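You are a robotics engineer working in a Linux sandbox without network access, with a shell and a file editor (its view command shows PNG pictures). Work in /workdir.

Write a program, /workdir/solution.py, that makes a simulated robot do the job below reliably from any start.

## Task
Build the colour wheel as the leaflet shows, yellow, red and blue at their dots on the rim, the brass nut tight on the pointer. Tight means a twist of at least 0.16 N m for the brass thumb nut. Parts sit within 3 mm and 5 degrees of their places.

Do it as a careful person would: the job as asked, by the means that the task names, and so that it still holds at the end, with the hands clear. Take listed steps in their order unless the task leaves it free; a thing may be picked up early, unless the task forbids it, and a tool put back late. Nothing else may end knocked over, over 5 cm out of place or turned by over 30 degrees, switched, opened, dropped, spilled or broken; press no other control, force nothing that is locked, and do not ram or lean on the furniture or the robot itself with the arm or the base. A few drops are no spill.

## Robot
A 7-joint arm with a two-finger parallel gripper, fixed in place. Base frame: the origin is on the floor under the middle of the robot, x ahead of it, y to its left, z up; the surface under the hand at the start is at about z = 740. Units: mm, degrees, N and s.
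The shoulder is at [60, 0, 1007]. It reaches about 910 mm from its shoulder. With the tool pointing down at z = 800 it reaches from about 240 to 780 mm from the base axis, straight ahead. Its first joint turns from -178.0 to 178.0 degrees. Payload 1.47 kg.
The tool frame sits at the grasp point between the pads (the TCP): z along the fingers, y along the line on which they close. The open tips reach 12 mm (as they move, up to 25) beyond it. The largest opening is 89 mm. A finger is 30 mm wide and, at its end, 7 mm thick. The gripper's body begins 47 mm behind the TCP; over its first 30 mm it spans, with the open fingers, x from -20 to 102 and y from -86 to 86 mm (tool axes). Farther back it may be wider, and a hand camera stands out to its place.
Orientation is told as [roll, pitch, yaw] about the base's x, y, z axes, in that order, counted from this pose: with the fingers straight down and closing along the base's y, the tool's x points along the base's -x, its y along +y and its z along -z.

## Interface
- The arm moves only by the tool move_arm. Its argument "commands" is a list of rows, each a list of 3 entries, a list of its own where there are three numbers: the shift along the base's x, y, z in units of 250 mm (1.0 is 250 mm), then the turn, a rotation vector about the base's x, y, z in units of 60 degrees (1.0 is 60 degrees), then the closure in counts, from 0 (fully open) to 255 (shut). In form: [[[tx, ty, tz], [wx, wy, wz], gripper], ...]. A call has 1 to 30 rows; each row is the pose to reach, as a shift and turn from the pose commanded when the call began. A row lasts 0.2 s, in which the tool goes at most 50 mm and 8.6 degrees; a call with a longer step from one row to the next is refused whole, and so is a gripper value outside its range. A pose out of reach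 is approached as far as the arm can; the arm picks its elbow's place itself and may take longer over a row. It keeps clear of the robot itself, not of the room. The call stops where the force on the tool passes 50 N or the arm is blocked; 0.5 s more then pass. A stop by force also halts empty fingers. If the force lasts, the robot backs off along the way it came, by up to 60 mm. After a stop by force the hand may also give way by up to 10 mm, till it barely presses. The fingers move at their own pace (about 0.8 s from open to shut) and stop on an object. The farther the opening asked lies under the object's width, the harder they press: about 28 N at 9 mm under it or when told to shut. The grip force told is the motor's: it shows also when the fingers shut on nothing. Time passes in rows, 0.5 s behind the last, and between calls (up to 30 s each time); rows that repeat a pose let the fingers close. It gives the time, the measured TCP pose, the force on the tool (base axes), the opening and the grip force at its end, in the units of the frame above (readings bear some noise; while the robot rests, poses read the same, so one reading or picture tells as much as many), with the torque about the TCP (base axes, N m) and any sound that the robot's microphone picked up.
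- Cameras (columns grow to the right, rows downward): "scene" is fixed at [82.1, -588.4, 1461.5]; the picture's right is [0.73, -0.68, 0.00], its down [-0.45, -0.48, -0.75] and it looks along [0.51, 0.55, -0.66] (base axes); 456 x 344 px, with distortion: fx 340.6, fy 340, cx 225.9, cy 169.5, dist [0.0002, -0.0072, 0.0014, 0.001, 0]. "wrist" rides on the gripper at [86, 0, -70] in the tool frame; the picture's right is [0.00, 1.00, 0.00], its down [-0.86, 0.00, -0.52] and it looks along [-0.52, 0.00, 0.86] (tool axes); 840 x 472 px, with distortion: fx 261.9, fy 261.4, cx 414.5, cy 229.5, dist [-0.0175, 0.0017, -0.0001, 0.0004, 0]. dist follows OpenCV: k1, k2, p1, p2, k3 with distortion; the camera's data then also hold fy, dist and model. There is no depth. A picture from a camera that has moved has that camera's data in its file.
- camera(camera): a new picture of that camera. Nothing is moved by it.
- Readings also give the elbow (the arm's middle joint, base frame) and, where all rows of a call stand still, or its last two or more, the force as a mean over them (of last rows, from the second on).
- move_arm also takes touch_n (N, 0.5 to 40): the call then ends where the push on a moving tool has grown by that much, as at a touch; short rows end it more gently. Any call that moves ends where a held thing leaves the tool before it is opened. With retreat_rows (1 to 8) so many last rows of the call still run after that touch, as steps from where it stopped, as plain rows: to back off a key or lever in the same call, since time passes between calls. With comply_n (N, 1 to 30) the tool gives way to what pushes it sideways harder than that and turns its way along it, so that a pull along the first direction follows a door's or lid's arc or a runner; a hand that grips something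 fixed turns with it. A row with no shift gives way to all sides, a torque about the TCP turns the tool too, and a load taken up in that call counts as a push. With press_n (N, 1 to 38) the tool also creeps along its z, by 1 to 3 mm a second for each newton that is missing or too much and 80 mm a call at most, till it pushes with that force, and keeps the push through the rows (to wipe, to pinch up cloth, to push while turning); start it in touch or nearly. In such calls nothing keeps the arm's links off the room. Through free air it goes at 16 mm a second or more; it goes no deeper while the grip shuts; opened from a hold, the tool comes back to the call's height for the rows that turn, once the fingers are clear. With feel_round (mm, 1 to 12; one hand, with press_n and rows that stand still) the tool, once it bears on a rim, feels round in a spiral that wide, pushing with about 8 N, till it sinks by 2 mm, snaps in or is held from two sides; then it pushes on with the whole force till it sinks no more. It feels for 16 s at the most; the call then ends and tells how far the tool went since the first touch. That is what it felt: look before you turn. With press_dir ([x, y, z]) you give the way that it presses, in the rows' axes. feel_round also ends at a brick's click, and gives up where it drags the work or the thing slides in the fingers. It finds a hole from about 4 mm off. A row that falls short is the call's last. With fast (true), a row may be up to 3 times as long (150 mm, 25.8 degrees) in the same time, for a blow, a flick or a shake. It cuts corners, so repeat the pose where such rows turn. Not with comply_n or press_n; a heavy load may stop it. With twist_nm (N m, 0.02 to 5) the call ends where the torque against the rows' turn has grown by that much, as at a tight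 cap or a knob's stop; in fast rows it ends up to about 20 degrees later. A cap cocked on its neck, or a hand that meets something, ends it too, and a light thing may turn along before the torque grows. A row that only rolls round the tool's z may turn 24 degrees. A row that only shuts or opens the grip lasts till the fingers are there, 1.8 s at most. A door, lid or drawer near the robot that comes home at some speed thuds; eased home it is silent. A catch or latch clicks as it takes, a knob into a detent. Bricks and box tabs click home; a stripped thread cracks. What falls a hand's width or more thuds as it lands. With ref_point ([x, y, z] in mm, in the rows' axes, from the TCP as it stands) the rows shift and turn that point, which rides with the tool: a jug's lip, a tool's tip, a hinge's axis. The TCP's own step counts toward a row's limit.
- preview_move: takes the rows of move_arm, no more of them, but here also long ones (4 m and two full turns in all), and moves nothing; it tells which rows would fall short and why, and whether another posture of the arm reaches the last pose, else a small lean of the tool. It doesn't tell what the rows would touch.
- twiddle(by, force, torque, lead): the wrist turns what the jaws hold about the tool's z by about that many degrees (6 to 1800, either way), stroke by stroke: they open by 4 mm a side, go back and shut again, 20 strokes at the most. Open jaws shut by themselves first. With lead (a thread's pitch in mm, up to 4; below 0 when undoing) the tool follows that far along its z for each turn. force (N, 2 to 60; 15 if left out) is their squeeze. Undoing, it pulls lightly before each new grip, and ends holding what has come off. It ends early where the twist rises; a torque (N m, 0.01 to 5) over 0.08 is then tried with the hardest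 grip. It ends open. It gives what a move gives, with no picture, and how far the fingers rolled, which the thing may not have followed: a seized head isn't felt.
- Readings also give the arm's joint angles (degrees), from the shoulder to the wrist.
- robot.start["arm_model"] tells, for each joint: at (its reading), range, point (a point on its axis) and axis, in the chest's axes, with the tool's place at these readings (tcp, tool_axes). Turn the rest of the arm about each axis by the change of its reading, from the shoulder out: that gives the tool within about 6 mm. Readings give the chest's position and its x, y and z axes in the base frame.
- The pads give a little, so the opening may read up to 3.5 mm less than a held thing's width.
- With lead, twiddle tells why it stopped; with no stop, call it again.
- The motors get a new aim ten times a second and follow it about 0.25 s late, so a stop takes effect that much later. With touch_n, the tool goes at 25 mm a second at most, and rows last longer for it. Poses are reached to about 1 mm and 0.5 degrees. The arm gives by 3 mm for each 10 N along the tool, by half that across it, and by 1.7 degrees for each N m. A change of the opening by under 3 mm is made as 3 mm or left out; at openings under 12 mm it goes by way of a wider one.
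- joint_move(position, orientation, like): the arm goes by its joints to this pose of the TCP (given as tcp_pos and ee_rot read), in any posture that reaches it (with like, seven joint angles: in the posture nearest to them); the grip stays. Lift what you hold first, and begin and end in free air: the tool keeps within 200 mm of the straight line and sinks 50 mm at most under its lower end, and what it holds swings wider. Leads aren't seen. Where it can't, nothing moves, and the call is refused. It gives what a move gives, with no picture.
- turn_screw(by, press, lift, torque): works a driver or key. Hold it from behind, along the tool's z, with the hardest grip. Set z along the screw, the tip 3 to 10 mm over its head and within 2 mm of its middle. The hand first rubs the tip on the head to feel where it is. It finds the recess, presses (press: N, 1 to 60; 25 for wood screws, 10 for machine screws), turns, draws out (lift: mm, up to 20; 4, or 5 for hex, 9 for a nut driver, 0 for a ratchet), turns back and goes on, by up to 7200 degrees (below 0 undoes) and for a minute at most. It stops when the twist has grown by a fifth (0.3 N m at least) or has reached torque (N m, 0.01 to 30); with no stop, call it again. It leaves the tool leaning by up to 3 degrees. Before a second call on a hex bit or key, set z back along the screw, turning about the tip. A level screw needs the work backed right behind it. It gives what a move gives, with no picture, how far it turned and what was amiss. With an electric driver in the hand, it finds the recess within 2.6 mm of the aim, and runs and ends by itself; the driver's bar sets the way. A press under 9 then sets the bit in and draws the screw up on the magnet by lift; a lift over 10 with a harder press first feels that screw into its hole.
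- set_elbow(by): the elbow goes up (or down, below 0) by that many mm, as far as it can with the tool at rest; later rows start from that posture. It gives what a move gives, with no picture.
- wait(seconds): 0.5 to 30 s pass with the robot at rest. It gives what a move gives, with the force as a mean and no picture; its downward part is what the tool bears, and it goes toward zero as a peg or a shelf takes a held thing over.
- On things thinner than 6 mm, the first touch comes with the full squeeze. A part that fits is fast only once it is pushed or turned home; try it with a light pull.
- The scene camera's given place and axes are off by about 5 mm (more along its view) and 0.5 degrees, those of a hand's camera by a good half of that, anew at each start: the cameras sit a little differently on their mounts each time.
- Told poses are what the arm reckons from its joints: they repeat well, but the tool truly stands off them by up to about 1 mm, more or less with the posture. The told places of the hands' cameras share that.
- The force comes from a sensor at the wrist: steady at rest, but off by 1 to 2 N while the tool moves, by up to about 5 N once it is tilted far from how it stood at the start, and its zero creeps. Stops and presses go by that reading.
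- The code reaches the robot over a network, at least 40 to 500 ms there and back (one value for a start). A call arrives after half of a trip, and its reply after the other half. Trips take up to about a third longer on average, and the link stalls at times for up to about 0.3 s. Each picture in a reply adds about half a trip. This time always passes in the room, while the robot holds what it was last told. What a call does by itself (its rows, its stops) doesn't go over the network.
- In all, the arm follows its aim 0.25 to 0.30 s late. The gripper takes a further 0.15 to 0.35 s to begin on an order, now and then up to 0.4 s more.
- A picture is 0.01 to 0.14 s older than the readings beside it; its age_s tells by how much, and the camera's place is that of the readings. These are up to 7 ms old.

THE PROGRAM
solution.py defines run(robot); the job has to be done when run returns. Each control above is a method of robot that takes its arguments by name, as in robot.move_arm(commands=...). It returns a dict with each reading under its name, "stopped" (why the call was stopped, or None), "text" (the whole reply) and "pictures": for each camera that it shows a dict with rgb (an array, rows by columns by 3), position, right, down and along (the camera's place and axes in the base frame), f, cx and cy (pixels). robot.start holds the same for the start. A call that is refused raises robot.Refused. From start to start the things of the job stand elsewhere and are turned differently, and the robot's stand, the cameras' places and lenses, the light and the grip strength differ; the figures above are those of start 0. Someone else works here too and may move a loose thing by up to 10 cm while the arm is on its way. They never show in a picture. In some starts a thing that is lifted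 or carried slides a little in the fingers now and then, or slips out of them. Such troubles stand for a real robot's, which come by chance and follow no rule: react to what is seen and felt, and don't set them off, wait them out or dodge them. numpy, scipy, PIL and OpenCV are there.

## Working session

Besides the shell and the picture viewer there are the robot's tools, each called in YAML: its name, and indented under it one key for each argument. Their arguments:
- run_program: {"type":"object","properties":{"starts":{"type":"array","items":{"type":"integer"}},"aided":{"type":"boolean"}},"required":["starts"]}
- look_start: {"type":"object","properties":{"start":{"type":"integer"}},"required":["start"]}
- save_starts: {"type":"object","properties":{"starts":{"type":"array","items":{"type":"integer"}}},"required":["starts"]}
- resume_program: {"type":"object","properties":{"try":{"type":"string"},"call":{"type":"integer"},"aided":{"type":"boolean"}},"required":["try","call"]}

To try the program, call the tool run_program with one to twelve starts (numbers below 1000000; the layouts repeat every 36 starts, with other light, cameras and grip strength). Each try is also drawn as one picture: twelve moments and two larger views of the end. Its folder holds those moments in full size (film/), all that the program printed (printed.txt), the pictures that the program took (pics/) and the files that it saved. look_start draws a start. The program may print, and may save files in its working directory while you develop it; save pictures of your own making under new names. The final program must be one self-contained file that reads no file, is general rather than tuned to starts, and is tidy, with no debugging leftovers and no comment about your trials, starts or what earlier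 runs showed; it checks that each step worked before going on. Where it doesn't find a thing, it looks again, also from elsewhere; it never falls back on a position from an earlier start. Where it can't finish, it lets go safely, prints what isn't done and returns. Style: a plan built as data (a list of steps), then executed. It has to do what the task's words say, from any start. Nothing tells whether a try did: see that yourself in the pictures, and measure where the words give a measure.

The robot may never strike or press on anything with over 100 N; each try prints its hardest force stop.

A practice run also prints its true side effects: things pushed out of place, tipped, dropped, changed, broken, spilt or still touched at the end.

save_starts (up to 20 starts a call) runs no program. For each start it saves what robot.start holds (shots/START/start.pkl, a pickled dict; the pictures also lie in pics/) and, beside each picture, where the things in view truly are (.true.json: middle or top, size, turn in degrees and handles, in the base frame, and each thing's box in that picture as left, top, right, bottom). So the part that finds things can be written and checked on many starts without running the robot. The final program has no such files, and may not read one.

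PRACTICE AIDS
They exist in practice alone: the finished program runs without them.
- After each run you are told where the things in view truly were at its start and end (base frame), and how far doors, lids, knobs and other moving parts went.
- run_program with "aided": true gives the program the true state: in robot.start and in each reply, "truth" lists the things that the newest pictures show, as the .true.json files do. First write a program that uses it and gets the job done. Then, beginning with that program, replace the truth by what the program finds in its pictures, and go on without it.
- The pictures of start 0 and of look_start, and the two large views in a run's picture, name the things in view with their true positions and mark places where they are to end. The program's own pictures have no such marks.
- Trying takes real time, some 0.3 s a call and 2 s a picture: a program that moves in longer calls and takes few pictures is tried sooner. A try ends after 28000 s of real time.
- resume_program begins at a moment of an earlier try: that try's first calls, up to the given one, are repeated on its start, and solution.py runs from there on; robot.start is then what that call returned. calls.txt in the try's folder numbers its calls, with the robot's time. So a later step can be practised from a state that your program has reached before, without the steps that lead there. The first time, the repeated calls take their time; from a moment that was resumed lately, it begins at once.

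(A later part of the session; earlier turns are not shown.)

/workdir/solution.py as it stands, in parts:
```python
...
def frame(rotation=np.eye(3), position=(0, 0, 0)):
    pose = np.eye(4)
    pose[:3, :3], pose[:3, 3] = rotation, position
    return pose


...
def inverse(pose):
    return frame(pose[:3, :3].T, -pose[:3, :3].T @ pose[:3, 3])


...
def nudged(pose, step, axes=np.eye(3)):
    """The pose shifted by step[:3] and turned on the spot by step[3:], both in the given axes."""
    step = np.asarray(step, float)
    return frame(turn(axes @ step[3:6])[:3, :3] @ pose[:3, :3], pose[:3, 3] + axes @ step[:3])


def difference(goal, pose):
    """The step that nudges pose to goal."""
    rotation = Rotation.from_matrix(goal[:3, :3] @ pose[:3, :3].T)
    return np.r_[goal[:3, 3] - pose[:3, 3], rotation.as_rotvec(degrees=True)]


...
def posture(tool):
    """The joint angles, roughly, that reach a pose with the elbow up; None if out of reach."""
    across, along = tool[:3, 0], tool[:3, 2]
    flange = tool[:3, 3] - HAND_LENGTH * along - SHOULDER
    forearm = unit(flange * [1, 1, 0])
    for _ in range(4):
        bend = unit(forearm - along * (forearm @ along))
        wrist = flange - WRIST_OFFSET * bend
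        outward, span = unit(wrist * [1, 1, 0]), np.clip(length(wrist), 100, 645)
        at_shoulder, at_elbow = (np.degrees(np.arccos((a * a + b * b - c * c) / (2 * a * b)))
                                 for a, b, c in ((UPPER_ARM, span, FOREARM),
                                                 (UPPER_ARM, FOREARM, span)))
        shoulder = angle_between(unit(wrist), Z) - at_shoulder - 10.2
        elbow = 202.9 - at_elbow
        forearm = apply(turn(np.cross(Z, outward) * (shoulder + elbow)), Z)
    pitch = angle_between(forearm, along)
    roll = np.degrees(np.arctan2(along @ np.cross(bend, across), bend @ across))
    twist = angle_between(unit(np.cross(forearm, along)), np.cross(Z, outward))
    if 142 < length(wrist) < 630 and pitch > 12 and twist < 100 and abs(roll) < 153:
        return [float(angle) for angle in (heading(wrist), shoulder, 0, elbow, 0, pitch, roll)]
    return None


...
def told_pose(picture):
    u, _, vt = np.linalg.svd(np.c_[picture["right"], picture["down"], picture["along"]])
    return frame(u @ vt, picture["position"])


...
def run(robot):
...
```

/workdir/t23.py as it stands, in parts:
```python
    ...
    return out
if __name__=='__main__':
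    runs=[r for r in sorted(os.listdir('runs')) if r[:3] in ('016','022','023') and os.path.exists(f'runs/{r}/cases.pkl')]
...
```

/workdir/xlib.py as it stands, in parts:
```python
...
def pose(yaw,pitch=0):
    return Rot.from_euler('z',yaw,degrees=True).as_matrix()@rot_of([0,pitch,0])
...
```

View /workdir/runs/004_start4/leaf1.png

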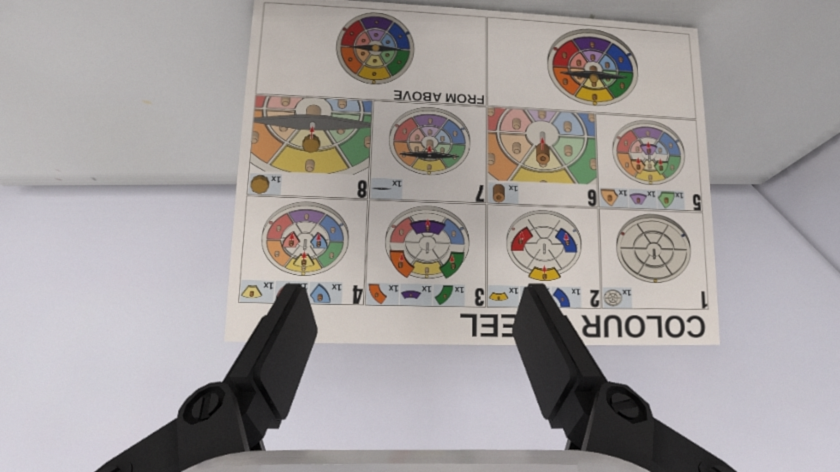

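View /workdir/runs/004_start4/leaf3.png

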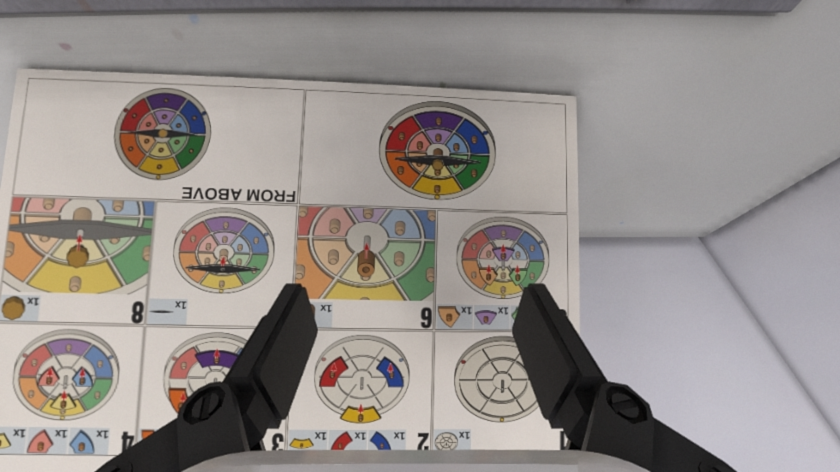

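run_program:
  starts: [224,225,226,227,228,229,230,231,232,242]

```text
start 224: the program ran to its end; ended at 1095 s after 379 calls; force stops 0; side effects: none; picture: runs/031_start224/film.png
truly, at the start (base frame, mm): large yellow segment middle [713.0, 370.0, 762.0], turned -51.0 degrees; pale yellow segment middle [261.0, -249.0, 753.0], turned -119.0 degrees; large orange segment middle [447.0, -449.0, 762.0], turned 126.0 degrees; pale orange segment middle [722.0, 255.0, 762.0], turned 150.0 degrees; large red segment middle [539.0, 335.0, 762.0], turned -38.0 degrees; pale red segment middle [688.0, -256.0, 762.0], turned 171.0 degrees; large purple segment middle [729.0, -364.0, 762.0], turned 129.0 degrees; pale purple segment middle [384.0, 112.0, 753.0], turned 92.0 degrees; large blue segment middle [558.0, -375.0, 762.0], turned 0.0 degrees; pale blue segment middle [351.0, 318.0, 753.0], turned -176.0 degrees; large green segment middle [429.0, 201.0, 761.0], turned 70.0 degrees; pale green segment middle [346.0, 19.0, 753.0], turned 97.0 degrees; pointer sleeve middle [539.0, 237.0, 763.0], turned -47.0 degrees; wheel pointer middle [607.0, -183.0, 761.0], turned 0.0 degrees; brass thumb nut middle [367.0, -79.0, 750.0], turned -95.0 degrees; colour wheel disc middle [575.0, -10.0, 786.0], turned -90.0 degrees
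truly, at the end (base frame, mm): large yellow segment middle [668.0, -10.0, 778.0], turned 0.0 degrees; pale yellow segment middle [623.0, -11.0, 778.0], turned 0.0 degrees; large orange segment middle [622.0, -92.0, 778.0], turned -60.0 degrees; pale orange segment middle [599.0, -53.0, 778.0], turned -60.0 degrees; large red segment middle [528.0, -92.0, 778.0], turned -120.0 degrees; pale red segment middle [550.0, -53.0, 778.0], turned -120.0 degrees; large purple segment middle [480.0, -11.0, 778.0], turned 180.0 degrees; pale purple segment middle [527.0, -11.0, 778.0], turned 180.0 degrees; large blue segment middle [528.0, 70.0, 778.0], turned 120.0 degrees; pale blue segment middle [550.0, 31.0, 778.0], turned 120.0 degrees; large green segment middle [621.0, 70.0, 778.0], turned 60.0 degrees; pale green segment middle [598.0, 30.0, 778.0], turned 60.0 degrees; pointer sleeve middle [574.0, -11.0, 786.0], turned -87.0 degrees; wheel pointer middle [575.0, -10.0, 805.0], turned 90.0 degrees; brass thumb nut middle [574.0, -10.0, 819.0], turned -106.0 degrees; colour wheel disc middle [574.0, -10.0, 786.0], turned -90.0 degrees
Trying to set in the pale red segment: the pale red is no longer where it was seen
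The nut bears a twist of 0.26 N m.
The colour wheel is built.

start 225: the program ran to its end; ended at 812 s after 369 calls; force stops 0; side effects: none; picture: runs/031_start225/film.png
truly, at the start (base frame, mm): large yellow segment middle [663.0, 424.0, 762.0], turned 77.0 degrees; pale yellow segment middle [551.0, -255.0, 762.0], turned 0.0 degrees; large orange segment middle [415.0, -405.0, 760.0], turned -103.0 degrees; pale orange segment middle [710.0, 275.0, 762.0], turned -42.0 degrees; large red segment middle [558.0, 355.0, 762.0], turned 0.0 degrees; pale red segment middle [631.0, -255.0, 762.0], turned 0.0 degrees; large purple segment middle [673.0, -380.0, 762.0], turned 167.0 degrees; pale purple segment middle [369.0, 14.0, 753.0], turned 125.0 degrees; large blue segment middle [558.0, -375.0, 762.0], turned 0.0 degrees; pale blue segment middle [555.0, 196.0, 762.0], turned 64.0 degrees; large green segment middle [480.0, 335.0, 762.0], turned -4.0 degrees; pale green segment middle [474.0, -284.0, 762.0], turned 56.0 degrees; pointer sleeve middle [382.0, 183.0, 754.0], turned 74.0 degrees; wheel pointer middle [607.0, -183.0, 761.0], turned 0.0 degrees; brass thumb nut middle [440.0, -193.0, 759.0], turned 104.0 degrees; colour wheel disc middle [575.0, -10.0, 786.0], turned -90.0 degrees
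truly, at the end (base frame, mm): large yellow segment middle [668.0, -10.0, 778.0], turned 0.0 degrees; pale yellow segment middle [623.0, -9.0, 778.0], turned 0.0 degrees; large orange segment middle [623.0, -91.0, 778.0], turned -60.0 degrees; pale orange segment middle [598.0, -51.0, 778.0], turned -59.0 degrees; large red segment middle [528.0, -91.0, 778.0], turned -121.0 degrees; pale red segment middle [552.0, -51.0, 778.0], turned -120.0 degrees; large purple segment middle [482.0, -10.0, 778.0], turned 180.0 degrees; pale purple segment middle [527.0, -10.0, 778.0], turned 179.0 degrees; large blue segment middle [528.0, 71.0, 778.0], turned 120.0 degrees; pale blue segment middle [550.0, 32.0, 778.0], turned 120.0 degrees; large green segment middle [622.0, 72.0, 778.0], turned 60.0 degrees; pale green segment middle [599.0, 32.0, 778.0], turned 61.0 degrees; pointer sleeve middle [575.0, -10.0, 786.0], turned 42.0 degrees; wheel pointer middle [606.0, -202.0, 758.0], turned 0.0 degrees; brass thumb nut middle [440.0, -193.0, 759.0], turned 104.0 degrees; colour wheel disc middle [575.0, -10.0, 786.0], turned -90.0 degrees
Trying to put the pointer on the post: a move ended early: stopped in row 6: the held thing left the tool; the commanded pose is now the measured one
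Trying to put the pointer on the post: there is no room to take hold of the pointer
Trying to put the pointer on the post: there is no room to take hold of the pointer
Trying to put the pointer on the post: there is no room to take hold of the pointer
Trying to put the pointer on the post: there is no room to take hold of the pointer
Trying to put the pointer on the post: there is no room to take hold of the pointer
Trying to put the pointer on the post: there is no room to take hold of the pointer
Trying to put the pointer on the post: there is no room to take hold of the pointer
Trying to put the pointer on the post: there is no room to take hold of the pointer
Trying to put the pointer on the post: there is no room to take hold of the pointer
Not done: put the pointer on the post; put the nut on the post; tighten the nut; check the finished wheel

start 226: the program ran to its end; ended at 846 s after 321 calls; force stops 0; side effects: none; picture: runs/031_start226/film.png
truly, at the start (base frame, mm): large yellow segment middle [703.0, 352.0, 762.0], turned 14.0 degrees; pale yellow segment middle [551.0, -255.0, 762.0], turned 0.0 degrees; large orange segment middle [287.0, -328.0, 753.0], turned -86.0 degrees; pale orange segment middle [702.0, 229.0, 762.0], turned -152.0 degrees; large red segment middle [558.0, 355.0, 762.0], turned 0.0 degrees; pale red segment middle [631.0, -255.0, 762.0], turned 0.0 degrees; large purple segment middle [691.0, -405.0, 762.0], turned 80.0 degrees; pale purple segment middle [289.0, 114.0, 753.0], turned 86.0 degrees; large blue segment middle [536.0, -426.0, 762.0], turned 149.0 degrees; pale blue segment middle [546.0, 186.0, 762.0], turned 6.0 degrees; large green segment middle [378.0, 367.0, 753.0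], turned 161.0 degrees; pale green segment middle [411.0, -271.0, 757.0], turned 48.0 degrees; pointer sleeve middle [367.0, 0.0, 754.0], turned 25.0 degrees; wheel pointer middle [607.0, -183.0, 761.0], turned 0.0 degrees; brass thumb nut middle [327.0, -126.0, 750.0], turned 87.0 degrees; colour wheel disc middle [575.0, -10.0, 786.0], turned -90.0 degrees
truly, at the end (base frame, mm): large yellow segment middle [668.0, -11.0, 778.0], turned 0.0 degrees; pale yellow segment middle [622.0, -10.0, 778.0], turned 0.0 degrees; large orange segment middle [622.0, -91.0, 778.0], turned -60.0 degrees; pale orange segment middle [599.0, -52.0, 778.0], turned -61.0 degrees; large red segment middle [527.0, -91.0, 778.0], turned -120.0 degrees; pale red segment middle [550.0, -52.0, 778.0], turned -120.0 degrees; large purple segment middle [481.0, -11.0, 778.0], turned -180.0 degrees; pale purple segment middle [527.0, -10.0, 778.0], turned 180.0 degrees; large blue segment middle [528.0, 71.0, 778.0], turned 120.0 degrees; pale blue segment middle [550.0, 31.0, 778.0], turned 120.0 degrees; large green segment middle [622.0, 70.0, 778.0], turned 60.0 degrees; pale green segment middle [598.0, 31.0, 778.0], turned 60.0 degrees; pointer sleeve middle [574.0, -11.0, 786.0], turned 22.0 degrees; wheel pointer middle [575.0, -10.0, 805.0], turned 90.0 degrees; brass thumb nut middle [575.0, -10.0, 819.0], turned 88.0 degrees; colour wheel disc middle [575.0, -10.0, 786.0], turned -90.0 degrees
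The nut bears a twist of 0.33 N m.
The colour wheel is built.

start 227: the program ran to its end; ended at 913 s after 332 calls; force stops 0; side effects: none; picture: runs/031_start227/film.png
truly, at the start (base frame, mm): large yellow segment middle [737.0, 298.0, 762.0], turned -49.0 degrees; pale yellow segment middle [551.0, -255.0, 762.0], turned 0.0 degrees; large orange segment middle [310.0, -382.0, 753.0], turned -114.0 degrees; pale orange segment middle [631.0, 230.0, 762.0], turned 0.0 degrees; large red segment middle [520.0, 239.0, 762.0], turned 13.0 degrees; pale red segment middle [631.0, -255.0, 762.0], turned 0.0 degrees; large purple segment middle [665.0, -411.0, 762.0], turned 68.0 degrees; pale purple segment middle [261.0, 268.0, 753.0], turned 142.0 degrees; large blue segment middle [557.0, -434.0, 762.0], turned -4.0 degrees; pale blue segment middle [488.0, 364.0, 762.0], turned 0.0 degrees; large green segment middle [387.0, 425.0, 753.0], turned -172.0 degrees; pale green segment middle [376.0, -155.0, 753.0], turned 30.0 degrees; pointer sleeve middle [450.0, 300.0, 763.0], turned 168.0 degrees; wheel pointer middle [607.0, -183.0, 761.0], turned 0.0 degrees; brass thumb nut middle [384.0, -266.0, 750.0], turned 153.0 degrees
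truly, at the end (base frame, mm): large yellow segment middle [669.0, -10.0, 778.0], turned 0.0 degrees; pale yellow segment middle [622.0, -10.0, 778.0], turned 0.0 degrees; large orange segment middle [621.0, -91.0, 778.0], turned -60.0 degrees; pale orange segment middle [599.0, -51.0, 778.0], turned -60.0 degrees; large red segment middle [528.0, -92.0, 778.0], turned -120.0 degrees; pale red segment middle [551.0, -51.0, 778.0], turned -120.0 degrees; large purple segment middle [481.0, -10.0, 778.0], turned -180.0 degrees; pale purple segment middle [526.0, -10.0, 778.0], turned 180.0 degrees; large blue segment middle [527.0, 70.0, 778.0], turned 120.0 degrees; pale blue segment middle [551.0, 31.0, 778.0], turned 121.0 degrees; large green segment middle [621.0, 70.0, 778.0], turned 60.0 degrees; pale green segment middle [598.0, 31.0, 778.0], turned 60.0 degrees; pointer sleeve middle [574.0, -10.0, 786.0], turned 109.0 degrees; wheel pointer middle [574.0, -10.0, 805.0], turned 89.0 degrees; brass thumb nut middle [574.0, -11.0, 819.0], turned 176.0 degrees; colour wheel disc middle [574.0, -11.0, 786.0], turned -90.0 degrees
The nut bears a twist of 0.38 N m.
The colour wheel is built.

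start 228: the program ran to its end; ended at 841 s after 340 calls; force stops 0; side effects: none; picture: runs/031_start228/film.png
truly, at the start (base frame, mm): large yellow segment middle [708.0, 426.0, 762.0], turned 52.0 degrees; pale yellow segment middle [386.0, -183.0, 753.0], turned -86.0 degrees; large orange segment middle [491.0, -455.0, 761.0], turned -103.0 degrees; pale orange segment middle [711.0, 221.0, 762.0], turned -49.0 degrees; large red segment middle [558.0, 355.0, 762.0], turned 0.0 degrees; pale red segment middle [721.0, -248.0, 762.0], turned -177.0 degrees; large purple segment middle [639.0, -412.0, 762.0], turned 71.0 degrees; pale purple segment middle [467.0, 337.0, 762.0], turned 84.0 degrees; large blue segment middle [283.0, -268.0, 753.0], turned 162.0 degrees; pale blue segment middle [324.0, 291.0, 753.0], turned -103.0 degrees; large green segment middle [344.0, 133.0, 753.0], turned -122.0 degrees; pale green segment middle [454.0, -342.0, 762.0], turned -21.0 degrees; pointer sleeve middle [521.0, 151.0, 763.0], turned -173.0 degrees; wheel pointer middle [607.0, -183.0, 761.0], turned 0.0 degrees; brass thumb nut middle [347.0, 21.0, 750.0], turned -3.0 degrees; colour wheel disc middle [575.0, -10.0, 786.0], turned -90.0 degrees
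truly, at the end (base frame, mm): large yellow segment middle [668.0, -9.0, 778.0], turned 0.0 degrees; pale yellow segment middle [622.0, -10.0, 778.0], turned 0.0 degrees; large orange segment middle [621.0, -90.0, 778.0], turned -60.0 degrees; pale orange segment middle [598.0, -51.0, 778.0], turned -60.0 degrees; large red segment middle [527.0, -90.0, 778.0], turned -120.0 degrees; pale red segment middle [550.0, -51.0, 778.0], turned -120.0 degrees; large purple segment middle [481.0, -10.0, 778.0], turned -180.0 degrees; pale purple segment middle [526.0, -9.0, 778.0], turned 180.0 degrees; large blue segment middle [527.0, 71.0, 778.0], turned 120.0 degrees; pale blue segment middle [549.0, 32.0, 778.0], turned 120.0 degrees; large green segment middle [622.0, 72.0, 778.0], turned 60.0 degrees; pale green segment middle [599.0, 32.0, 778.0], turned 60.0 degrees; pointer sleeve middle [575.0, -10.0, 786.0], turned 159.0 degrees; wheel pointer middle [574.0, -9.0, 805.0], turned 89.0 degrees; brass thumb nut middle [574.0, -10.0, 819.0], turned -49.0 degrees; colour wheel disc middle [574.0, -10.0, 786.0], turned -90.0 degrees
The nut bears a twist of 0.31 N m.
The colour wheel is built.

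start 229: the program ran to its end; ended at 1002 s after 351 calls; force stops 0; side effects: none; picture: runs/031_start229/film.png
truly, at the start (base frame, mm): large yellow segment middle [661.0, 424.0, 762.0], turned 22.0 degrees; pale yellow segment middle [361.0, -114.0, 753.0], turned 156.0 degrees; large orange segment middle [362.0, -456.0, 753.0], turned 47.0 degrees; pale orange segment middle [689.0, 270.0, 762.0], turned -136.0 degrees; large red segment middle [558.0, 355.0, 762.0], turned 0.0 degrees; pale red segment middle [709.0, -447.0, 762.0], turned 17.0 degrees; large purple segment middle [714.0, -284.0, 762.0], turned 11.0 degrees; pale purple segment middle [313.0, 9.0, 753.0], turned -118.0 degrees; large blue segment middle [558.0, -375.0, 762.0], turned 0.0 degrees; pale blue segment middle [361.0, 215.0, 753.0], turned -17.0 degrees; large green segment middle [287.0, 345.0, 753.0], turned -47.0 degrees; pale green segment middle [301.0, -302.0, 753.0], turned 62.0 degrees; pointer sleeve middle [485.0, 327.0, 763.0], turned -87.0 degrees; wheel pointer middle [607.0, -183.0, 761.0], turned 0.0 degrees; brass thumb nut middle [335.0, -215.0, 750.0], turned 172.0 degrees; colour wheel disc middle [575.0, -10.0, 786.0], turned -90.0 degrees
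truly, at the end (base frame, mm): large yellow segment middle [668.0, -9.0, 778.0], turned 0.0 degrees; pale yellow segment middle [622.0, -10.0, 778.0], turned 1.0 degrees; large orange segment middle [622.0, -90.0, 778.0], turned -60.0 degrees; pale orange segment middle [599.0, -51.0, 778.0], turned -59.0 degrees; large red segment middle [528.0, -91.0, 778.0], turned -120.0 degrees; pale red segment middle [551.0, -51.0, 778.0], turned -120.0 degrees; large purple segment middle [481.0, -10.0, 778.0], turned -180.0 degrees; pale purple segment middle [526.0, -10.0, 778.0], turned 180.0 degrees; large blue segment middle [527.0, 72.0, 778.0], turned 120.0 degrees; pale blue segment middle [550.0, 32.0, 778.0], turned 120.0 degrees; large green segment middle [621.0, 72.0, 778.0], turned 60.0 degrees; pale green segment middle [598.0, 32.0, 778.0], turned 59.0 degrees; pointer sleeve middle [575.0, -9.0, 786.0], turned -113.0 degrees; wheel pointer middle [574.0, -10.0, 805.0], turned 90.0 degrees; brass thumb nut middle [574.0, -10.0, 819.0], turned 176.0 degrees; colour wheel disc middle [574.0, -10.0, 786.0], turned -90.0 degrees
The nut bears a twist of 0.39 N m.
The colour wheel is built.

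start 230: the program ran to its end; ended at 951 s after 362 calls; force stops 0; side effects: none; picture: runs/031_start230/film.png
truly, at the start (base frame, mm): large yellow segment middle [695.0, 415.0, 762.0], turned -10.0 degrees; pale yellow segment middle [530.0, -253.0, 762.0], turned -96.0 degrees; large orange segment middle [473.0, -375.0, 762.0], turned 0.0 degrees; pale orange segment middle [709.0, 238.0, 762.0], turned -162.0 degrees; large red segment middle [536.0, 277.0, 762.0], turned -32.0 degrees; pale red segment middle [714.0, -286.0, 762.0], turned -20.0 degrees; large purple segment middle [723.0, -410.0, 762.0], turned -103.0 degrees; pale purple segment middle [289.0, 90.0, 753.0], turned 109.0 degrees; large blue segment middle [558.0, -375.0, 762.0], turned 0.0 degrees; pale blue segment middle [330.0, 196.0, 753.0], turned -159.0 degrees; large green segment middle [407.0, 401.0, 758.0], turned -26.0 degrees; pale green segment middle [430.0, -260.0, 761.0], turned 59.0 degrees; pointer sleeve middle [342.0, -3.0, 754.0], turned -169.0 degrees; wheel pointer middle [607.0, -183.0, 761.0], turned 0.0 degrees; brass thumb nut middle [393.0, -60.0, 750.0], turned 44.0 degrees; colour wheel disc middle [575.0, -10.0, 786.0], turned -90.0 degrees
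truly, at the end (base frame, mm): large yellow segment middle [669.0, -11.0, 778.0], turned 0.0 degrees; pale yellow segment middle [623.0, -10.0, 778.0], turned 0.0 degrees; large orange segment middle [623.0, -91.0, 778.0], turned -60.0 degrees; pale orange segment middle [598.0, -52.0, 778.0], turned -60.0 degrees; large red segment middle [528.0, -91.0, 778.0], turned -120.0 degrees; pale red segment middle [551.0, -51.0, 778.0], turned -120.0 degrees; large purple segment middle [481.0, -11.0, 778.0], turned 180.0 degrees; pale purple segment middle [527.0, -10.0, 778.0], turned -180.0 degrees; large blue segment middle [528.0, 71.0, 778.0], turned 120.0 degrees; pale blue segment middle [550.0, 31.0, 778.0], turned 120.0 degrees; large green segment middle [622.0, 71.0, 778.0], turned 60.0 degrees; pale green segment middle [598.0, 31.0, 778.0], turned 61.0 degrees; pointer sleeve middle [575.0, -10.0, 786.0], turned -158.0 degrees; wheel pointer middle [575.0, -10.0, 805.0], turned 90.0 degrees; brass thumb nut middle [575.0, -10.0, 819.0], turned 43.0 degrees; colour wheel disc middle [575.0, -10.0, 786.0], turned -90.0 degrees
The nut bears a twist of 0.40 N m.
The colour wheel is built.

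start 231: the program ran to its end; ended at 844 s after 346 calls; force stops 0; side effects: none; picture: runs/031_start231/film.png
truly, at the start (base frame, mm): large yellow segment middle [598.0, 505.0, 762.0], turned 36.0 degrees; pale yellow segment middle [341.0, 91.0, 753.0], turned 169.0 degrees; large orange segment middle [327.0, -244.0, 753.0], turned -151.0 degrees; pale orange segment middle [656.0, 338.0, 762.0], turned -66.0 degrees; large red segment middle [364.0, 509.0, 753.0], turned 157.0 degrees; pale red segment middle [710.0, -220.0, 762.0], turned 29.0 degrees; large purple segment middle [684.0, -351.0, 762.0], turned -25.0 degrees; pale purple segment middle [327.0, 246.0, 753.0], turned -153.0 degrees; large blue segment middle [509.0, -341.0, 762.0], turned -6.0 degrees; pale blue segment middle [346.0, 371.0, 753.0], turned 116.0 degrees; large green segment middle [473.0, 455.0, 762.0], turned 0.0 degrees; pale green segment middle [441.0, -156.0, 762.0], turned 57.0 degrees; pointer sleeve middle [498.0, 262.0, 763.0], turned 134.0 degrees; wheel pointer middle [607.0, -83.0, 761.0], turned 0.0 degrees; brass thumb nut middle [469.0, -242.0, 759.0], turned -128.0 degrees; colour wheel disc middle [575.0, 90.0, 786.0], turned -90.0 degrees
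truly, at the end (base frame, mm): large yellow segment middle [668.0, 90.0, 778.0], turned 0.0 degrees; pale yellow segment middle [622.0, 90.0, 778.0], turned 0.0 degrees; large orange segment middle [622.0, 9.0, 778.0], turned -60.0 degrees; pale orange segment middle [599.0, 49.0, 778.0], turned -60.0 degrees; large red segment middle [528.0, 9.0, 778.0], turned -120.0 degrees; pale red segment middle [550.0, 48.0, 778.0], turned -120.0 degrees; large purple segment middle [481.0, 89.0, 778.0], turned -180.0 degrees; pale purple segment middle [527.0, 89.0, 778.0], turned -180.0 degrees; large blue segment middle [527.0, 171.0, 778.0], turned 120.0 degrees; pale blue segment middle [551.0, 132.0, 778.0], turned 120.0 degrees; large green segment middle [621.0, 171.0, 778.0], turned 60.0 degrees; pale green segment middle [598.0, 132.0, 778.0], turned 60.0 degrees; pointer sleeve middle [574.0, 90.0, 786.0], turned 114.0 degrees; wheel pointer middle [574.0, 90.0, 805.0], turned 90.0 degrees; brass thumb nut middle [574.0, 90.0, 819.0], turned -138.0 degrees; colour wheel disc middle [574.0, 90.0, 786.0], turned -90.0 degrees
The nut bears a twist of 0.32 N m.
The colour wheel is built.

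start 232: the program ran to its end; ended at 908 s after 371 calls; force stops 0; side effects: none; picture: runs/031_start232/film.png
truly, at the start (base frame, mm): large yellow segment middle [663.0, 453.0, 762.0], turned 45.0 degrees; pale yellow segment middle [352.0, -89.0, 753.0], turned -66.0 degrees; large orange segment middle [285.0, -190.0, 753.0], turned 105.0 degrees; pale orange segment middle [734.0, 346.0, 762.0], turned -107.0 degrees; large red segment middle [558.0, 455.0, 762.0], turned 0.0 degrees; pale red segment middle [724.0, -269.0, 762.0], turned 124.0 degrees; large purple segment middle [736.0, -182.0, 762.0], turned -78.0 degrees; pale purple segment middle [383.0, 382.0, 753.0], turned -5.0 degrees; large blue segment middle [511.0, -311.0, 762.0], turned 44.0 degrees; pale blue segment middle [329.0, 93.0, 753.0], turned 44.0 degrees; large green segment middle [447.0, 537.0, 761.0], turned 66.0 degrees; pale green segment middle [367.0, -347.0, 753.0], turned -22.0 degrees; pointer sleeve middle [296.0, 212.0, 754.0], turned 57.0 degrees; wheel pointer middle [607.0, -83.0, 761.0], turned 0.0 degrees; brass thumb nut middle [367.0, 1.0, 750.0], turned 52.0 degrees; colour wheel disc middle [575.0, 90.0, 786.0], turned -90.0 degrees
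truly, at the end (base frame, mm): large yellow segment middle [668.0, 89.0, 778.0], turned 0.0 degrees; pale yellow segment middle [622.0, 90.0, 778.0], turned 1.0 degrees; large orange segment middle [621.0, 8.0, 778.0], turned -60.0 degrees; pale orange segment middle [598.0, 48.0, 778.0], turned -60.0 degrees; large red segment middle [527.0, 9.0, 778.0], turned -121.0 degrees; pale red segment middle [550.0, 48.0, 778.0], turned -121.0 degrees; large purple segment middle [480.0, 90.0, 778.0], turned -180.0 degrees; pale purple segment middle [527.0, 91.0, 778.0], turned -180.0 degrees; large blue segment middle [527.0, 171.0, 778.0], turned 120.0 degrees; pale blue segment middle [551.0, 131.0, 778.0], turned 120.0 degrees; large green segment middle [621.0, 170.0, 778.0], turned 60.0 degrees; pale green segment middle [598.0, 131.0, 778.0], turned 60.0 degrees; pointer sleeve middle [575.0, 90.0, 786.0], turned 22.0 degrees; wheel pointer middle [574.0, 90.0, 805.0], turned 89.0 degrees; brass thumb nut middle [574.0, 90.0, 819.0], turned 44.0 degrees; colour wheel disc middle [574.0, 90.0, 786.0], turned -90.0 degrees
Trying to set in the large yellow segment: the large yellow is no longer where it was seen
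The nut bears a twist of 0.31 N m.
The colour wheel is built.

start 242: the program did not end by itself; ended at 156 s after 71 calls; force stops 0; side effects: wheel red is still touched; picture: runs/031_start242/film.png
truly, at the start (base frame, mm): large yellow segment middle [710.0, 171.0, 762.0], turned -153.0 degrees; pale yellow segment middle [475.0, -497.0, 762.0], turned -180.0 degrees; large orange segment middle [445.0, -591.0, 762.0], turned 85.0 degrees; pale orange segment middle [590.0, 28.0, 762.0], turned 10.0 degrees; large red segment middle [558.0, 155.0, 762.0], turned 0.0 degrees; pale red segment middle [726.0, -445.0, 762.0], turned -58.0 degrees; large purple segment middle [628.0, -498.0, 762.0], turned -177.0 degrees; pale purple segment middle [366.0, -154.0, 753.0], turned 24.0 degrees; large blue segment middle [558.0, -575.0, 762.0], turned 0.0 degrees; pale blue segment middle [299.0, -65.0, 753.0], turned 102.0 degrees; large green segment middle [412.0, 223.0, 760.0], turned -130.0 degrees; pale green segment middle [368.0, -357.0, 753.0], turned 78.0 degrees; pointer sleeve middle [336.0, -222.0, 754.0], turned 173.0 degrees; wheel pointer middle [607.0, -383.0, 761.0], turned 0.0 degrees; brass thumb nut middle [297.0, -399.0, 750.0], turned 60.0 degrees
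truly, at the end (base frame, mm): large yellow segment middle [710.0, 171.0, 762.0], turned -153.0 degrees; pale yellow segment middle [475.0, -497.0, 762.0], turned -180.0 degrees; large orange segment middle [445.0, -591.0, 762.0], turned 85.0 degrees; pale orange segment middle [590.0, 28.0, 762.0], turned 10.0 degrees; large red segment middle [529.0, -290.0, 797.0], turned -120.0 degrees; pale red segment middle [726.0, -445.0, 762.0], turned -58.0 degrees; large purple segment middle [628.0, -498.0, 762.0], turned -177.0 degrees; pale purple segment middle [366.0, -154.0, 753.0], turned 24.0 degrees; large blue segment middle [529.0, -129.0, 778.0], turned 120.0 degrees; pale blue segment middle [299.0, -65.0, 753.0], turned 102.0 degrees; large green segment middle [412.0, 223.0, 760.0], turned -130.0 degrees; pale green segment middle [368.0, -357.0, 753.0], turned 78.0 degrees; pointer sleeve middle [336.0, -222.0, 754.0], turned 173.0 degrees; wheel pointer middle [607.0, -383.0, 761.0], turned 0.0 degrees; brass thumb nut middle [297.0, -399.0, 750.0], turned 60.0 degrees; colour wheel disc middle [575.0, -210.0, 786.0], turned -90.0 degrees
```

```bash
cd /workdir; ls runs | tail -12; echo ---242; ls runs/031_start242; cat runs/031_start242/printed.txt; tail -8 runs/031_start242/calls.txt; ls -la --time-style=full-iso runs/031_start242/pics | tail -4; ls -la --time-style=full-iso runs/031_start242/pics | head -5; ls -ld --time-style=full-iso runs/031_*/calls.txt; echo ---224; tail -25 runs/031_start224/calls.txt; echo ---226; tail -16 runs/031_start226/calls.txt; cmp solution.py runs/031_start242/solution.py && echo same
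```

```text
030_start222
030_start223
031_start224
031_start225
031_start226
031_start227
031_start228
031_start229
031_start230
031_start231
031_start232
031_start242
---242
calls.txt
film
film.png
pics
printed.txt
solution.py
64 142.6 s move_arm
65 142.7 s camera
66 144.1 s move_arm
67 146.3 s move_arm
68 148.0 s move_arm
69 153.0 s move_arm
70 156.2 s move_arm
71 156.4 s camera
-rw-r--r-- 1 agent agent    278 1970-01-01 00:00:00.000000000 +0000 085_wrist.json
-rw-r--r-- 1 agent agent 410536 1970-01-01 00:00:00.000000000 +0000 085_wrist.png
-rw-r--r-- 1 agent agent    275 1970-01-01 00:00:00.000000000 +0000 093_wrist.json
-rw-r--r-- 1 agent agent 438284 1970-01-01 00:00:00.000000000 +0000 093_wrist.png
total 8076
drwxr-xr-x 2 agent agent   4096 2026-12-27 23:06:35.044231947 +0000 .
drwxr-xr-x 4 agent agent   4096 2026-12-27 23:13:16.788246630 +0000 ..
-rw-r--r-- 1 agent agent    274 1970-01-01 00:00:00.000000000 +0000 000_scene.json
-rw-r--r-- 1 agent agent 229466 1970-01-01 00:00:00.000000000 +0000 000_scene.png
-rw-r--r-- 1 agent agent 7644 1970-01-01 00:00:00.000000000 +0000 runs/031_start224/calls.txt
-rw-r--r-- 1 agent agent 7429 1970-01-01 00:00:00.000000000 +0000 runs/031_start225/calls.txt
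-rw-r--r-- 1 agent agent 6440 1970-01-01 00:00:00.000000000 +0000 runs/031_start226/calls.txt
-rw-r--r-- 1 agent agent 6675 1970-01-01 00:00:00.000000000 +0000 runs/031_start227/calls.txt
-rw-r--r-- 1 agent agent 6831 1970-01-01 00:00:00.000000000 +0000 runs/031_start228/calls.txt
-rw-r--r-- 1 agent agent 7075 1970-01-01 00:00:00.000000000 +0000 runs/031_start229/calls.txt
-rw-r--r-- 1 agent agent 7291 1970-01-01 00:00:00.000000000 +0000 runs/031_start230/calls.txt
-rw-r--r-- 1 agent agent 6954 1970-01-01 00:00:00.000000000 +0000 runs/031_start231/calls.txt
-rw-r--r-- 1 agent agent 7469 1970-01-01 00:00:00.000000000 +0000 runs/031_start232/calls.txt
-rw-r--r-- 1 agent agent 1336 1970-01-01 00:00:00.000000000 +0000 runs/031_start242/calls.txt
---224
355 893.6 s move_arm
356 894.2 s camera
357 896.2 s move_arm
358 897.8 s move_arm
359 899.3 s move_arm
360 902.6 s move_arm
361 904.5 s move_arm
362 906.7 s move_arm
363 907.4 s camera
364 909.4 s move_arm
365 911.3 s move_arm
366 911.9 s camera
367 914.1 s move_arm
368 916.9 s move_arm
369 981.7 s twiddle
370 1044.4 s twiddle
371 1080.4 s twiddle
372 1082.4 s move_arm
373 1084.0 s move_arm
374 1085.9 s move_arm
375 1088.1 s move_arm
376 1088.7 s camera
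377 1091.3 s move_arm
378 1094.3 s move_arm
379 1094.9 s camera
---226
306 664.9 s move_arm
307 666.5 s move_arm
308 666.8 s camera
309 668.6 s move_arm
310 671.0 s move_arm
311 736.5 s twiddle
312 798.5 s twiddle
313 833.2 s twiddle
314 834.9 s move_arm
315 836.2 s move_arm
316 837.9 s move_arm
317 839.8 s move_arm
318 840.1 s camera
319 842.2 s move_arm
320 845.5 s move_arm
321 845.8 s camera
same
```

View /workdir/runs/031_start225/film.png

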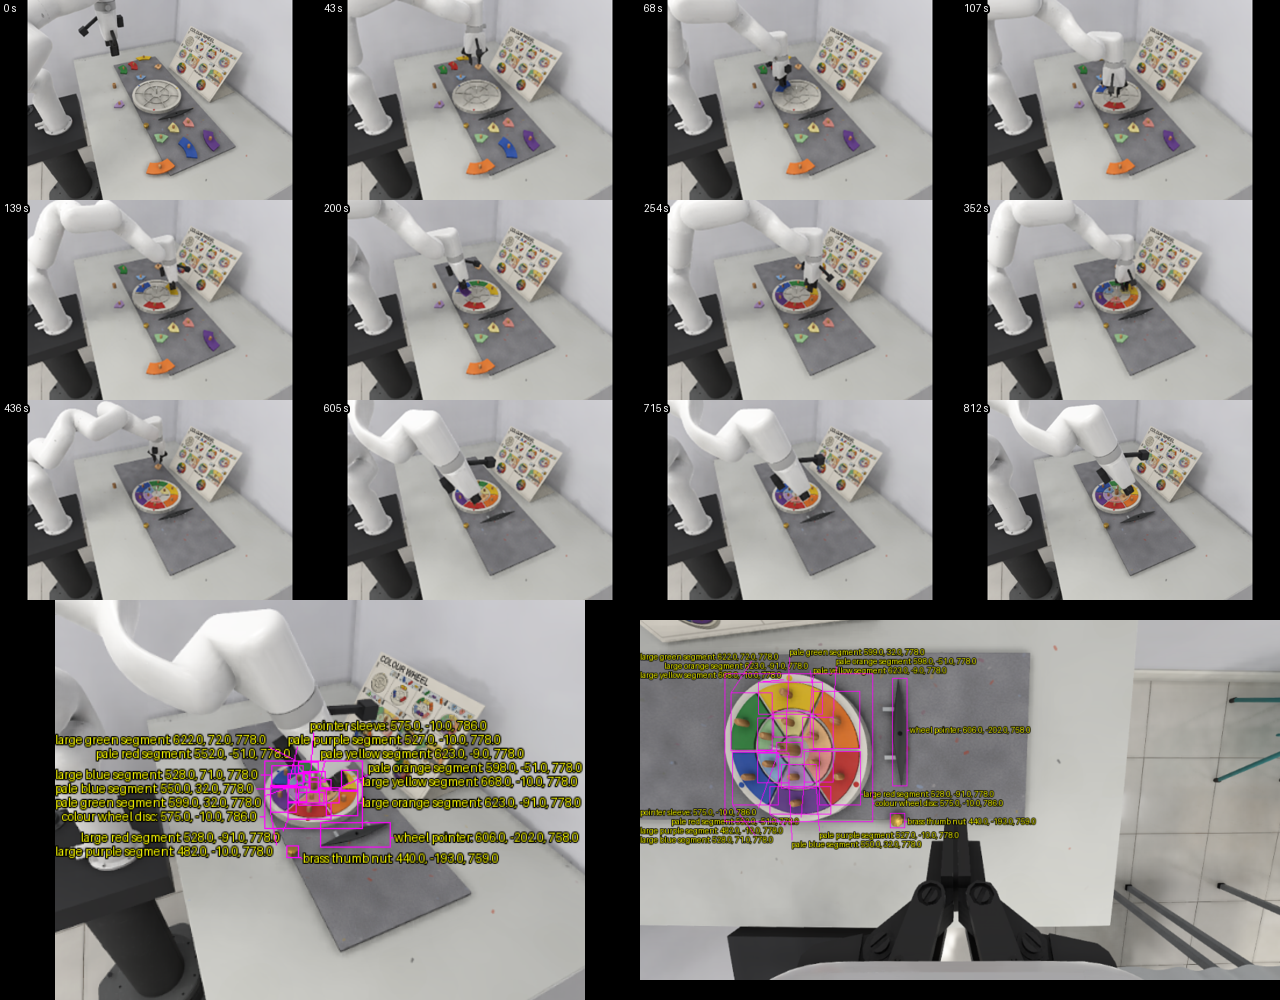

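View /workdir/runs/031_start242/film.png

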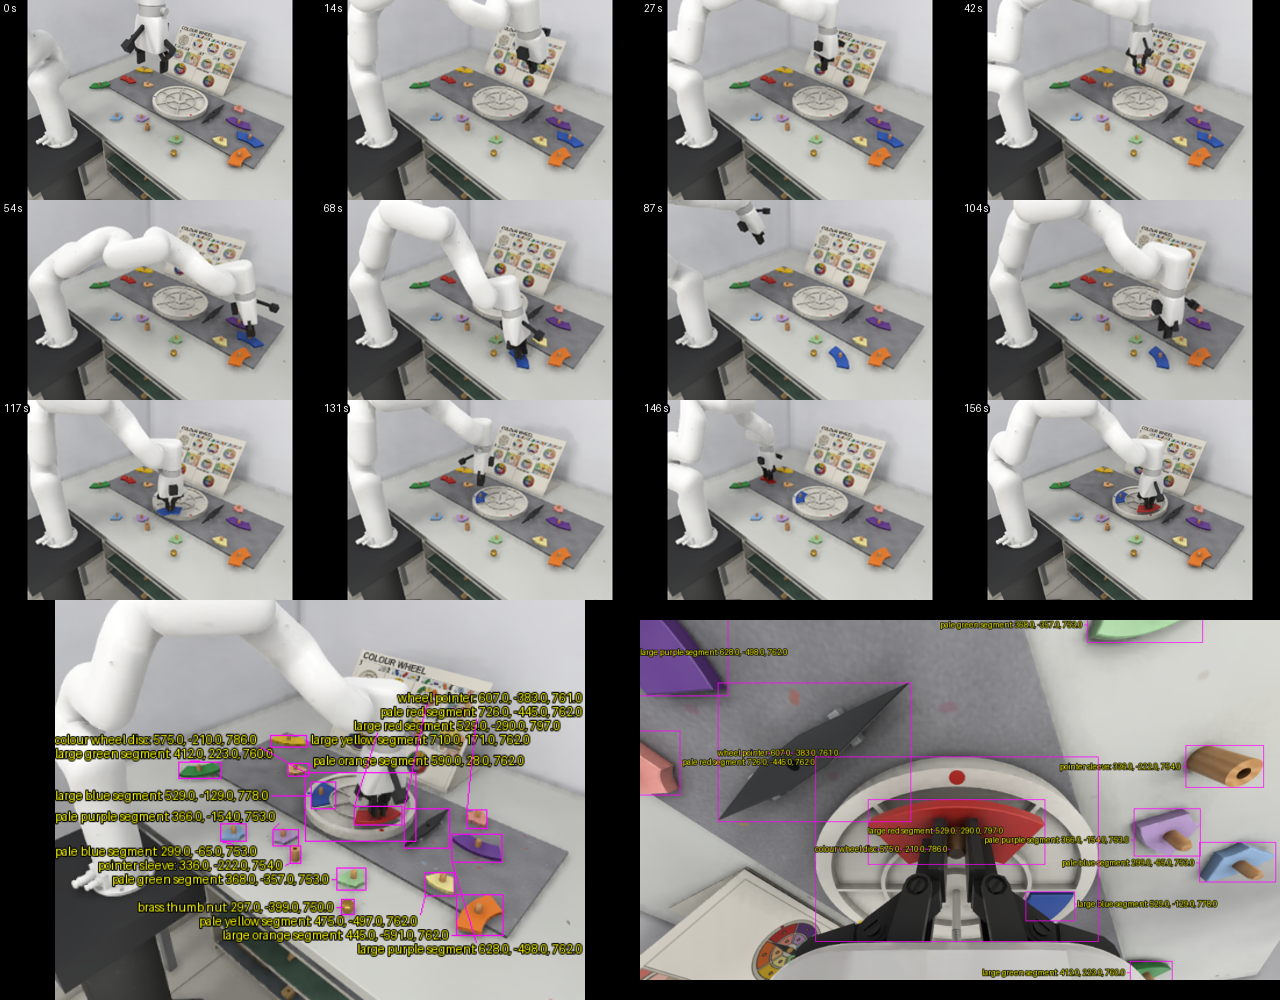

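```bash
cd /workdir && for d in runs/031_*; do stat -c '%y %n' $d/pics; done; cat runs/031_start242/pics/093_wrist.json; echo; ls runs/031_start242/pics | grep png | tr '\n' ' '; cat replay.py | head -40; python -c "import cv2,numpy,scipy;print(cv2.__version__,numpy.__version__,scipy.__version__)"; free -m
```

```text
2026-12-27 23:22:57.004267837 +0000 runs/031_start224/pics
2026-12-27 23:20:51.668263256 +0000 runs/031_start225/pics
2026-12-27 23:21:06.600263801 +0000 runs/031_start226/pics
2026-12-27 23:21:43.164265138 +0000 runs/031_start227/pics
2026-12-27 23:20:58.128263492 +0000 runs/031_start228/pics
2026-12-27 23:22:17.392266389 +0000 runs/031_start229/pics
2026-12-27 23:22:18.568266432 +0000 runs/031_start230/pics
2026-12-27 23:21:12.708264025 +0000 runs/031_start231/pics
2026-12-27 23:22:00.012265754 +0000 runs/031_start232/pics
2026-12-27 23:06:35.044231947 +0000 runs/031_start242/pics
{"position": [482.1, -369.9, 888.8], "right": [-0.8671, 0.4983, -0.0025], "down": [0.4249, 0.742, 0.5184], "along": [0.2602, 0.4484, -0.8551], "f": 261.9, "cx": 414.5, "cy": 229.5, "fy": 261.4, "dist": [-0.0175, 0.0017, -0.0001, 0.0004, 0], "model": "radial", "age_s": 0.035}
000_scene.png 000_wrist.png 005_wrist.png 007_wrist.png 011_wrist.png 015_wrist.png 021_wrist.png 028_wrist.png 030_wrist.png 045_wrist.png 048_wrist.png 053_wrist.png 059_wrist.png 061_wrist.png 069_wrist.png 078_wrist.png 083_wrist.png 085_wrist.png 093_wrist.png from lib import *
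exec(open('dev_trace.py').read().replace("'trace.txt'","'/tmp/trace.txt'"))
for run_ in sys.argv[1:]:
    log=readlog(run_);_cases.clear();_casefile=f'runs/{run_}/cases.pkl'
    class R:
        start=log[0][2];n=0
        class Refused(Exception):pass
        def __getattr__(s,name):
            def call(**kw):
                s.n+=1;assert log[s.n][0]==name,(s.n,name,log[s.n][0]);return log[s.n][2]
            return call
    t=time.time();run(R());print(run_,len(_cases),time.time()-t)
4.12.0 2.3.5 1.16.1
               total        used        free      shared  buff/cache   available
Mem:            3984         371        3590          13         251        3612
Swap:              0           0           0
```

```bash
cd /workdir && for d in runs/031_* runs/030_start21[67]; do echo $(stat -c '%y' $d/pics | cut -c12-19) $(stat -c '%y' $d/film | cut -c12-19) $(stat -c '%y' $d | cut -c12-19) $d; done
cat > fake.py <<'EOF'
# replays the pictures of a clean run to the program, with an ideal arm in between
import sys, json, glob, time, importlib.util, faulthandler, numpy as np, cv2
from scipy.spatial.transform import Rotation as R
def load(path):
    spec=importlib.util.spec_from_file_location('s',path);S=importlib.util.module_from_spec(spec);spec.loader.exec_module(S);return S
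def pic(f):
    j=json.load(open(f));j['rgb']=cv2.imread(f[:-4]+'png')[...,::-1].copy();return j
class End(Exception): pass
class Fake:
    class Refused(Exception): pass
    def __init__(s,S,run,seed=0,noise=0.3):
        s.S=S;s.files=sorted(glob.glob(run+'/pics/*_wrist.json'));s.k=0;s.rng=np.random.default_rng(seed);s.noise=noise
        p=pic(s.files[0]);s.pose=S.told_pose(p)@S.inverse(S.CAMERA);s.width=88.7;s.n=0;s.job=None
        s.start=dict(s.reply(),pictures={'wrist':p})
    def reply(s):
        e=R.from_matrix((s.pose@s.S.DOWN)[:3,:3]).as_euler('xyz',degrees=True)
        return dict(tcp_pos=s.pose[:3,3].copy(),ee_rot=e,width=s.width,torque=[0,0,0],stopped=None,**{'joint angles':s.S.posture(s.pose) or [0]*7})
    def move_arm(s,commands,**k):
        s.n+=1;t,w,c=commands[-1];step=np.r_[np.array(t)*250,np.array(w)*60]
        if step.any(): s.pose=s.S.nudged(s.pose,step+s.rng.normal(0,s.noise,6)*[.3,.3,1,.3,.3,.3])
        o=np.interp(-c,-np.array(s.S.CLOSURES),s.S.OPENINGS)
        if c<255: s.width=o
        elif s.width>0 and s.pose[2,3]<830 and not step.any(): s.width=11.8
        elif not step.any(): s.width=0.
        return s.reply()
    def joint_move(s,position,orientation,like):
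        s.n+=1;s.pose=s.S.frame(R.from_euler('xyz',orientation,degrees=True).as_matrix(),position)@s.S.DOWN;return s.reply()
    def camera(s,camera):
        s.n+=1;s.k+=1
        if s.k>=len(s.files): raise End
        p=pic(s.files[s.k]);new=s.S.told_pose(p)@s.S.inverse(s.S.CAMERA)
        s.off=np.abs(s.S.difference(new,s.pose)).max();s.pose=new;s.t=time.time()
        if s.noise==0: print(s.files[s.k][-14:],'off',round(s.off,1),flush=True)
        return dict(pictures={'wrist':p})
if __name__=='__main__':
    faulthandler.enable();run=sys.argv[1];S=load(run+'/solution.py')
    for seed in range(int(sys.argv[2])):
        faulthandler.dump_traceback_later(90,exit=True)
        f=Fake(S,run,seed,0.3 if seed else 0)
        try: S.run(f)
        except End: print(seed,'went on past the last picture',round(time.time()-f.t,2),'s later; off',round(f.off,1),flush=True)
EOF
timeout 550 python fake.py runs/031_start242 12
```

```text
23:22:57 23:23:21 23:23:21 runs/031_start224
23:20:51 23:21:24 23:21:24 runs/031_start225
23:21:06 23:21:27 23:21:27 runs/031_start226
23:21:43 23:22:04 23:22:04 runs/031_start227
23:20:58 23:21:19 23:21:19 runs/031_start228
23:22:17 23:22:40 23:22:40 runs/031_start229
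23:22:18 23:22:42 23:22:42 runs/031_start230
23:21:12 23:21:34 23:21:34 runs/031_start231
23:22:00 23:22:22 23:22:22 runs/031_start232
23:06:35 23:13:16 23:13:16 runs/031_start242
23:01:14 23:01:35 23:01:35 runs/030_start216
23:03:07 23:03:34 23:03:34 runs/030_start217
005_wrist.json off 0.6
007_wrist.json off 0.8
011_wrist.json off 0.5
015_wrist.json off 0.5
021_wrist.json off 0.4
028_wrist.json off 0.9
030_wrist.json off 0.4
045_wrist.json off 0.3
048_wrist.json off 0.7
053_wrist.json off 0.5
059_wrist.json off 0.6
061_wrist.json off 0.5
069_wrist.json off 0.4
078_wrist.json off 2.2
083_wrist.json off 0.7
085_wrist.json off 0.8
093_wrist.json off 0.7
0 went on past the last picture 0.07 s later; off 0.7
1 went on past the last picture 0.08 s later; off 0.6
2 went on past the last picture 0.07 s later; off 0.8
3 went on past the last picture 0.08 s later; off 0.6
4 went on past the last picture 0.07 s later; off 0.7
5 went on past the last picture 0.08 s later; off 1.1
6 went on past the last picture 0.08 s later; off 1.0
7 went on past the last picture 0.08 s later; off 0.8
8 went on past the last picture 0.06 s later; off 0.9
9 went on past the last picture 0.07 s later; off 0.6
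10 went on past the last picture 0.08 s later; off 0.7
11 went on past the last picture 0.08 s later; off 1.0
```

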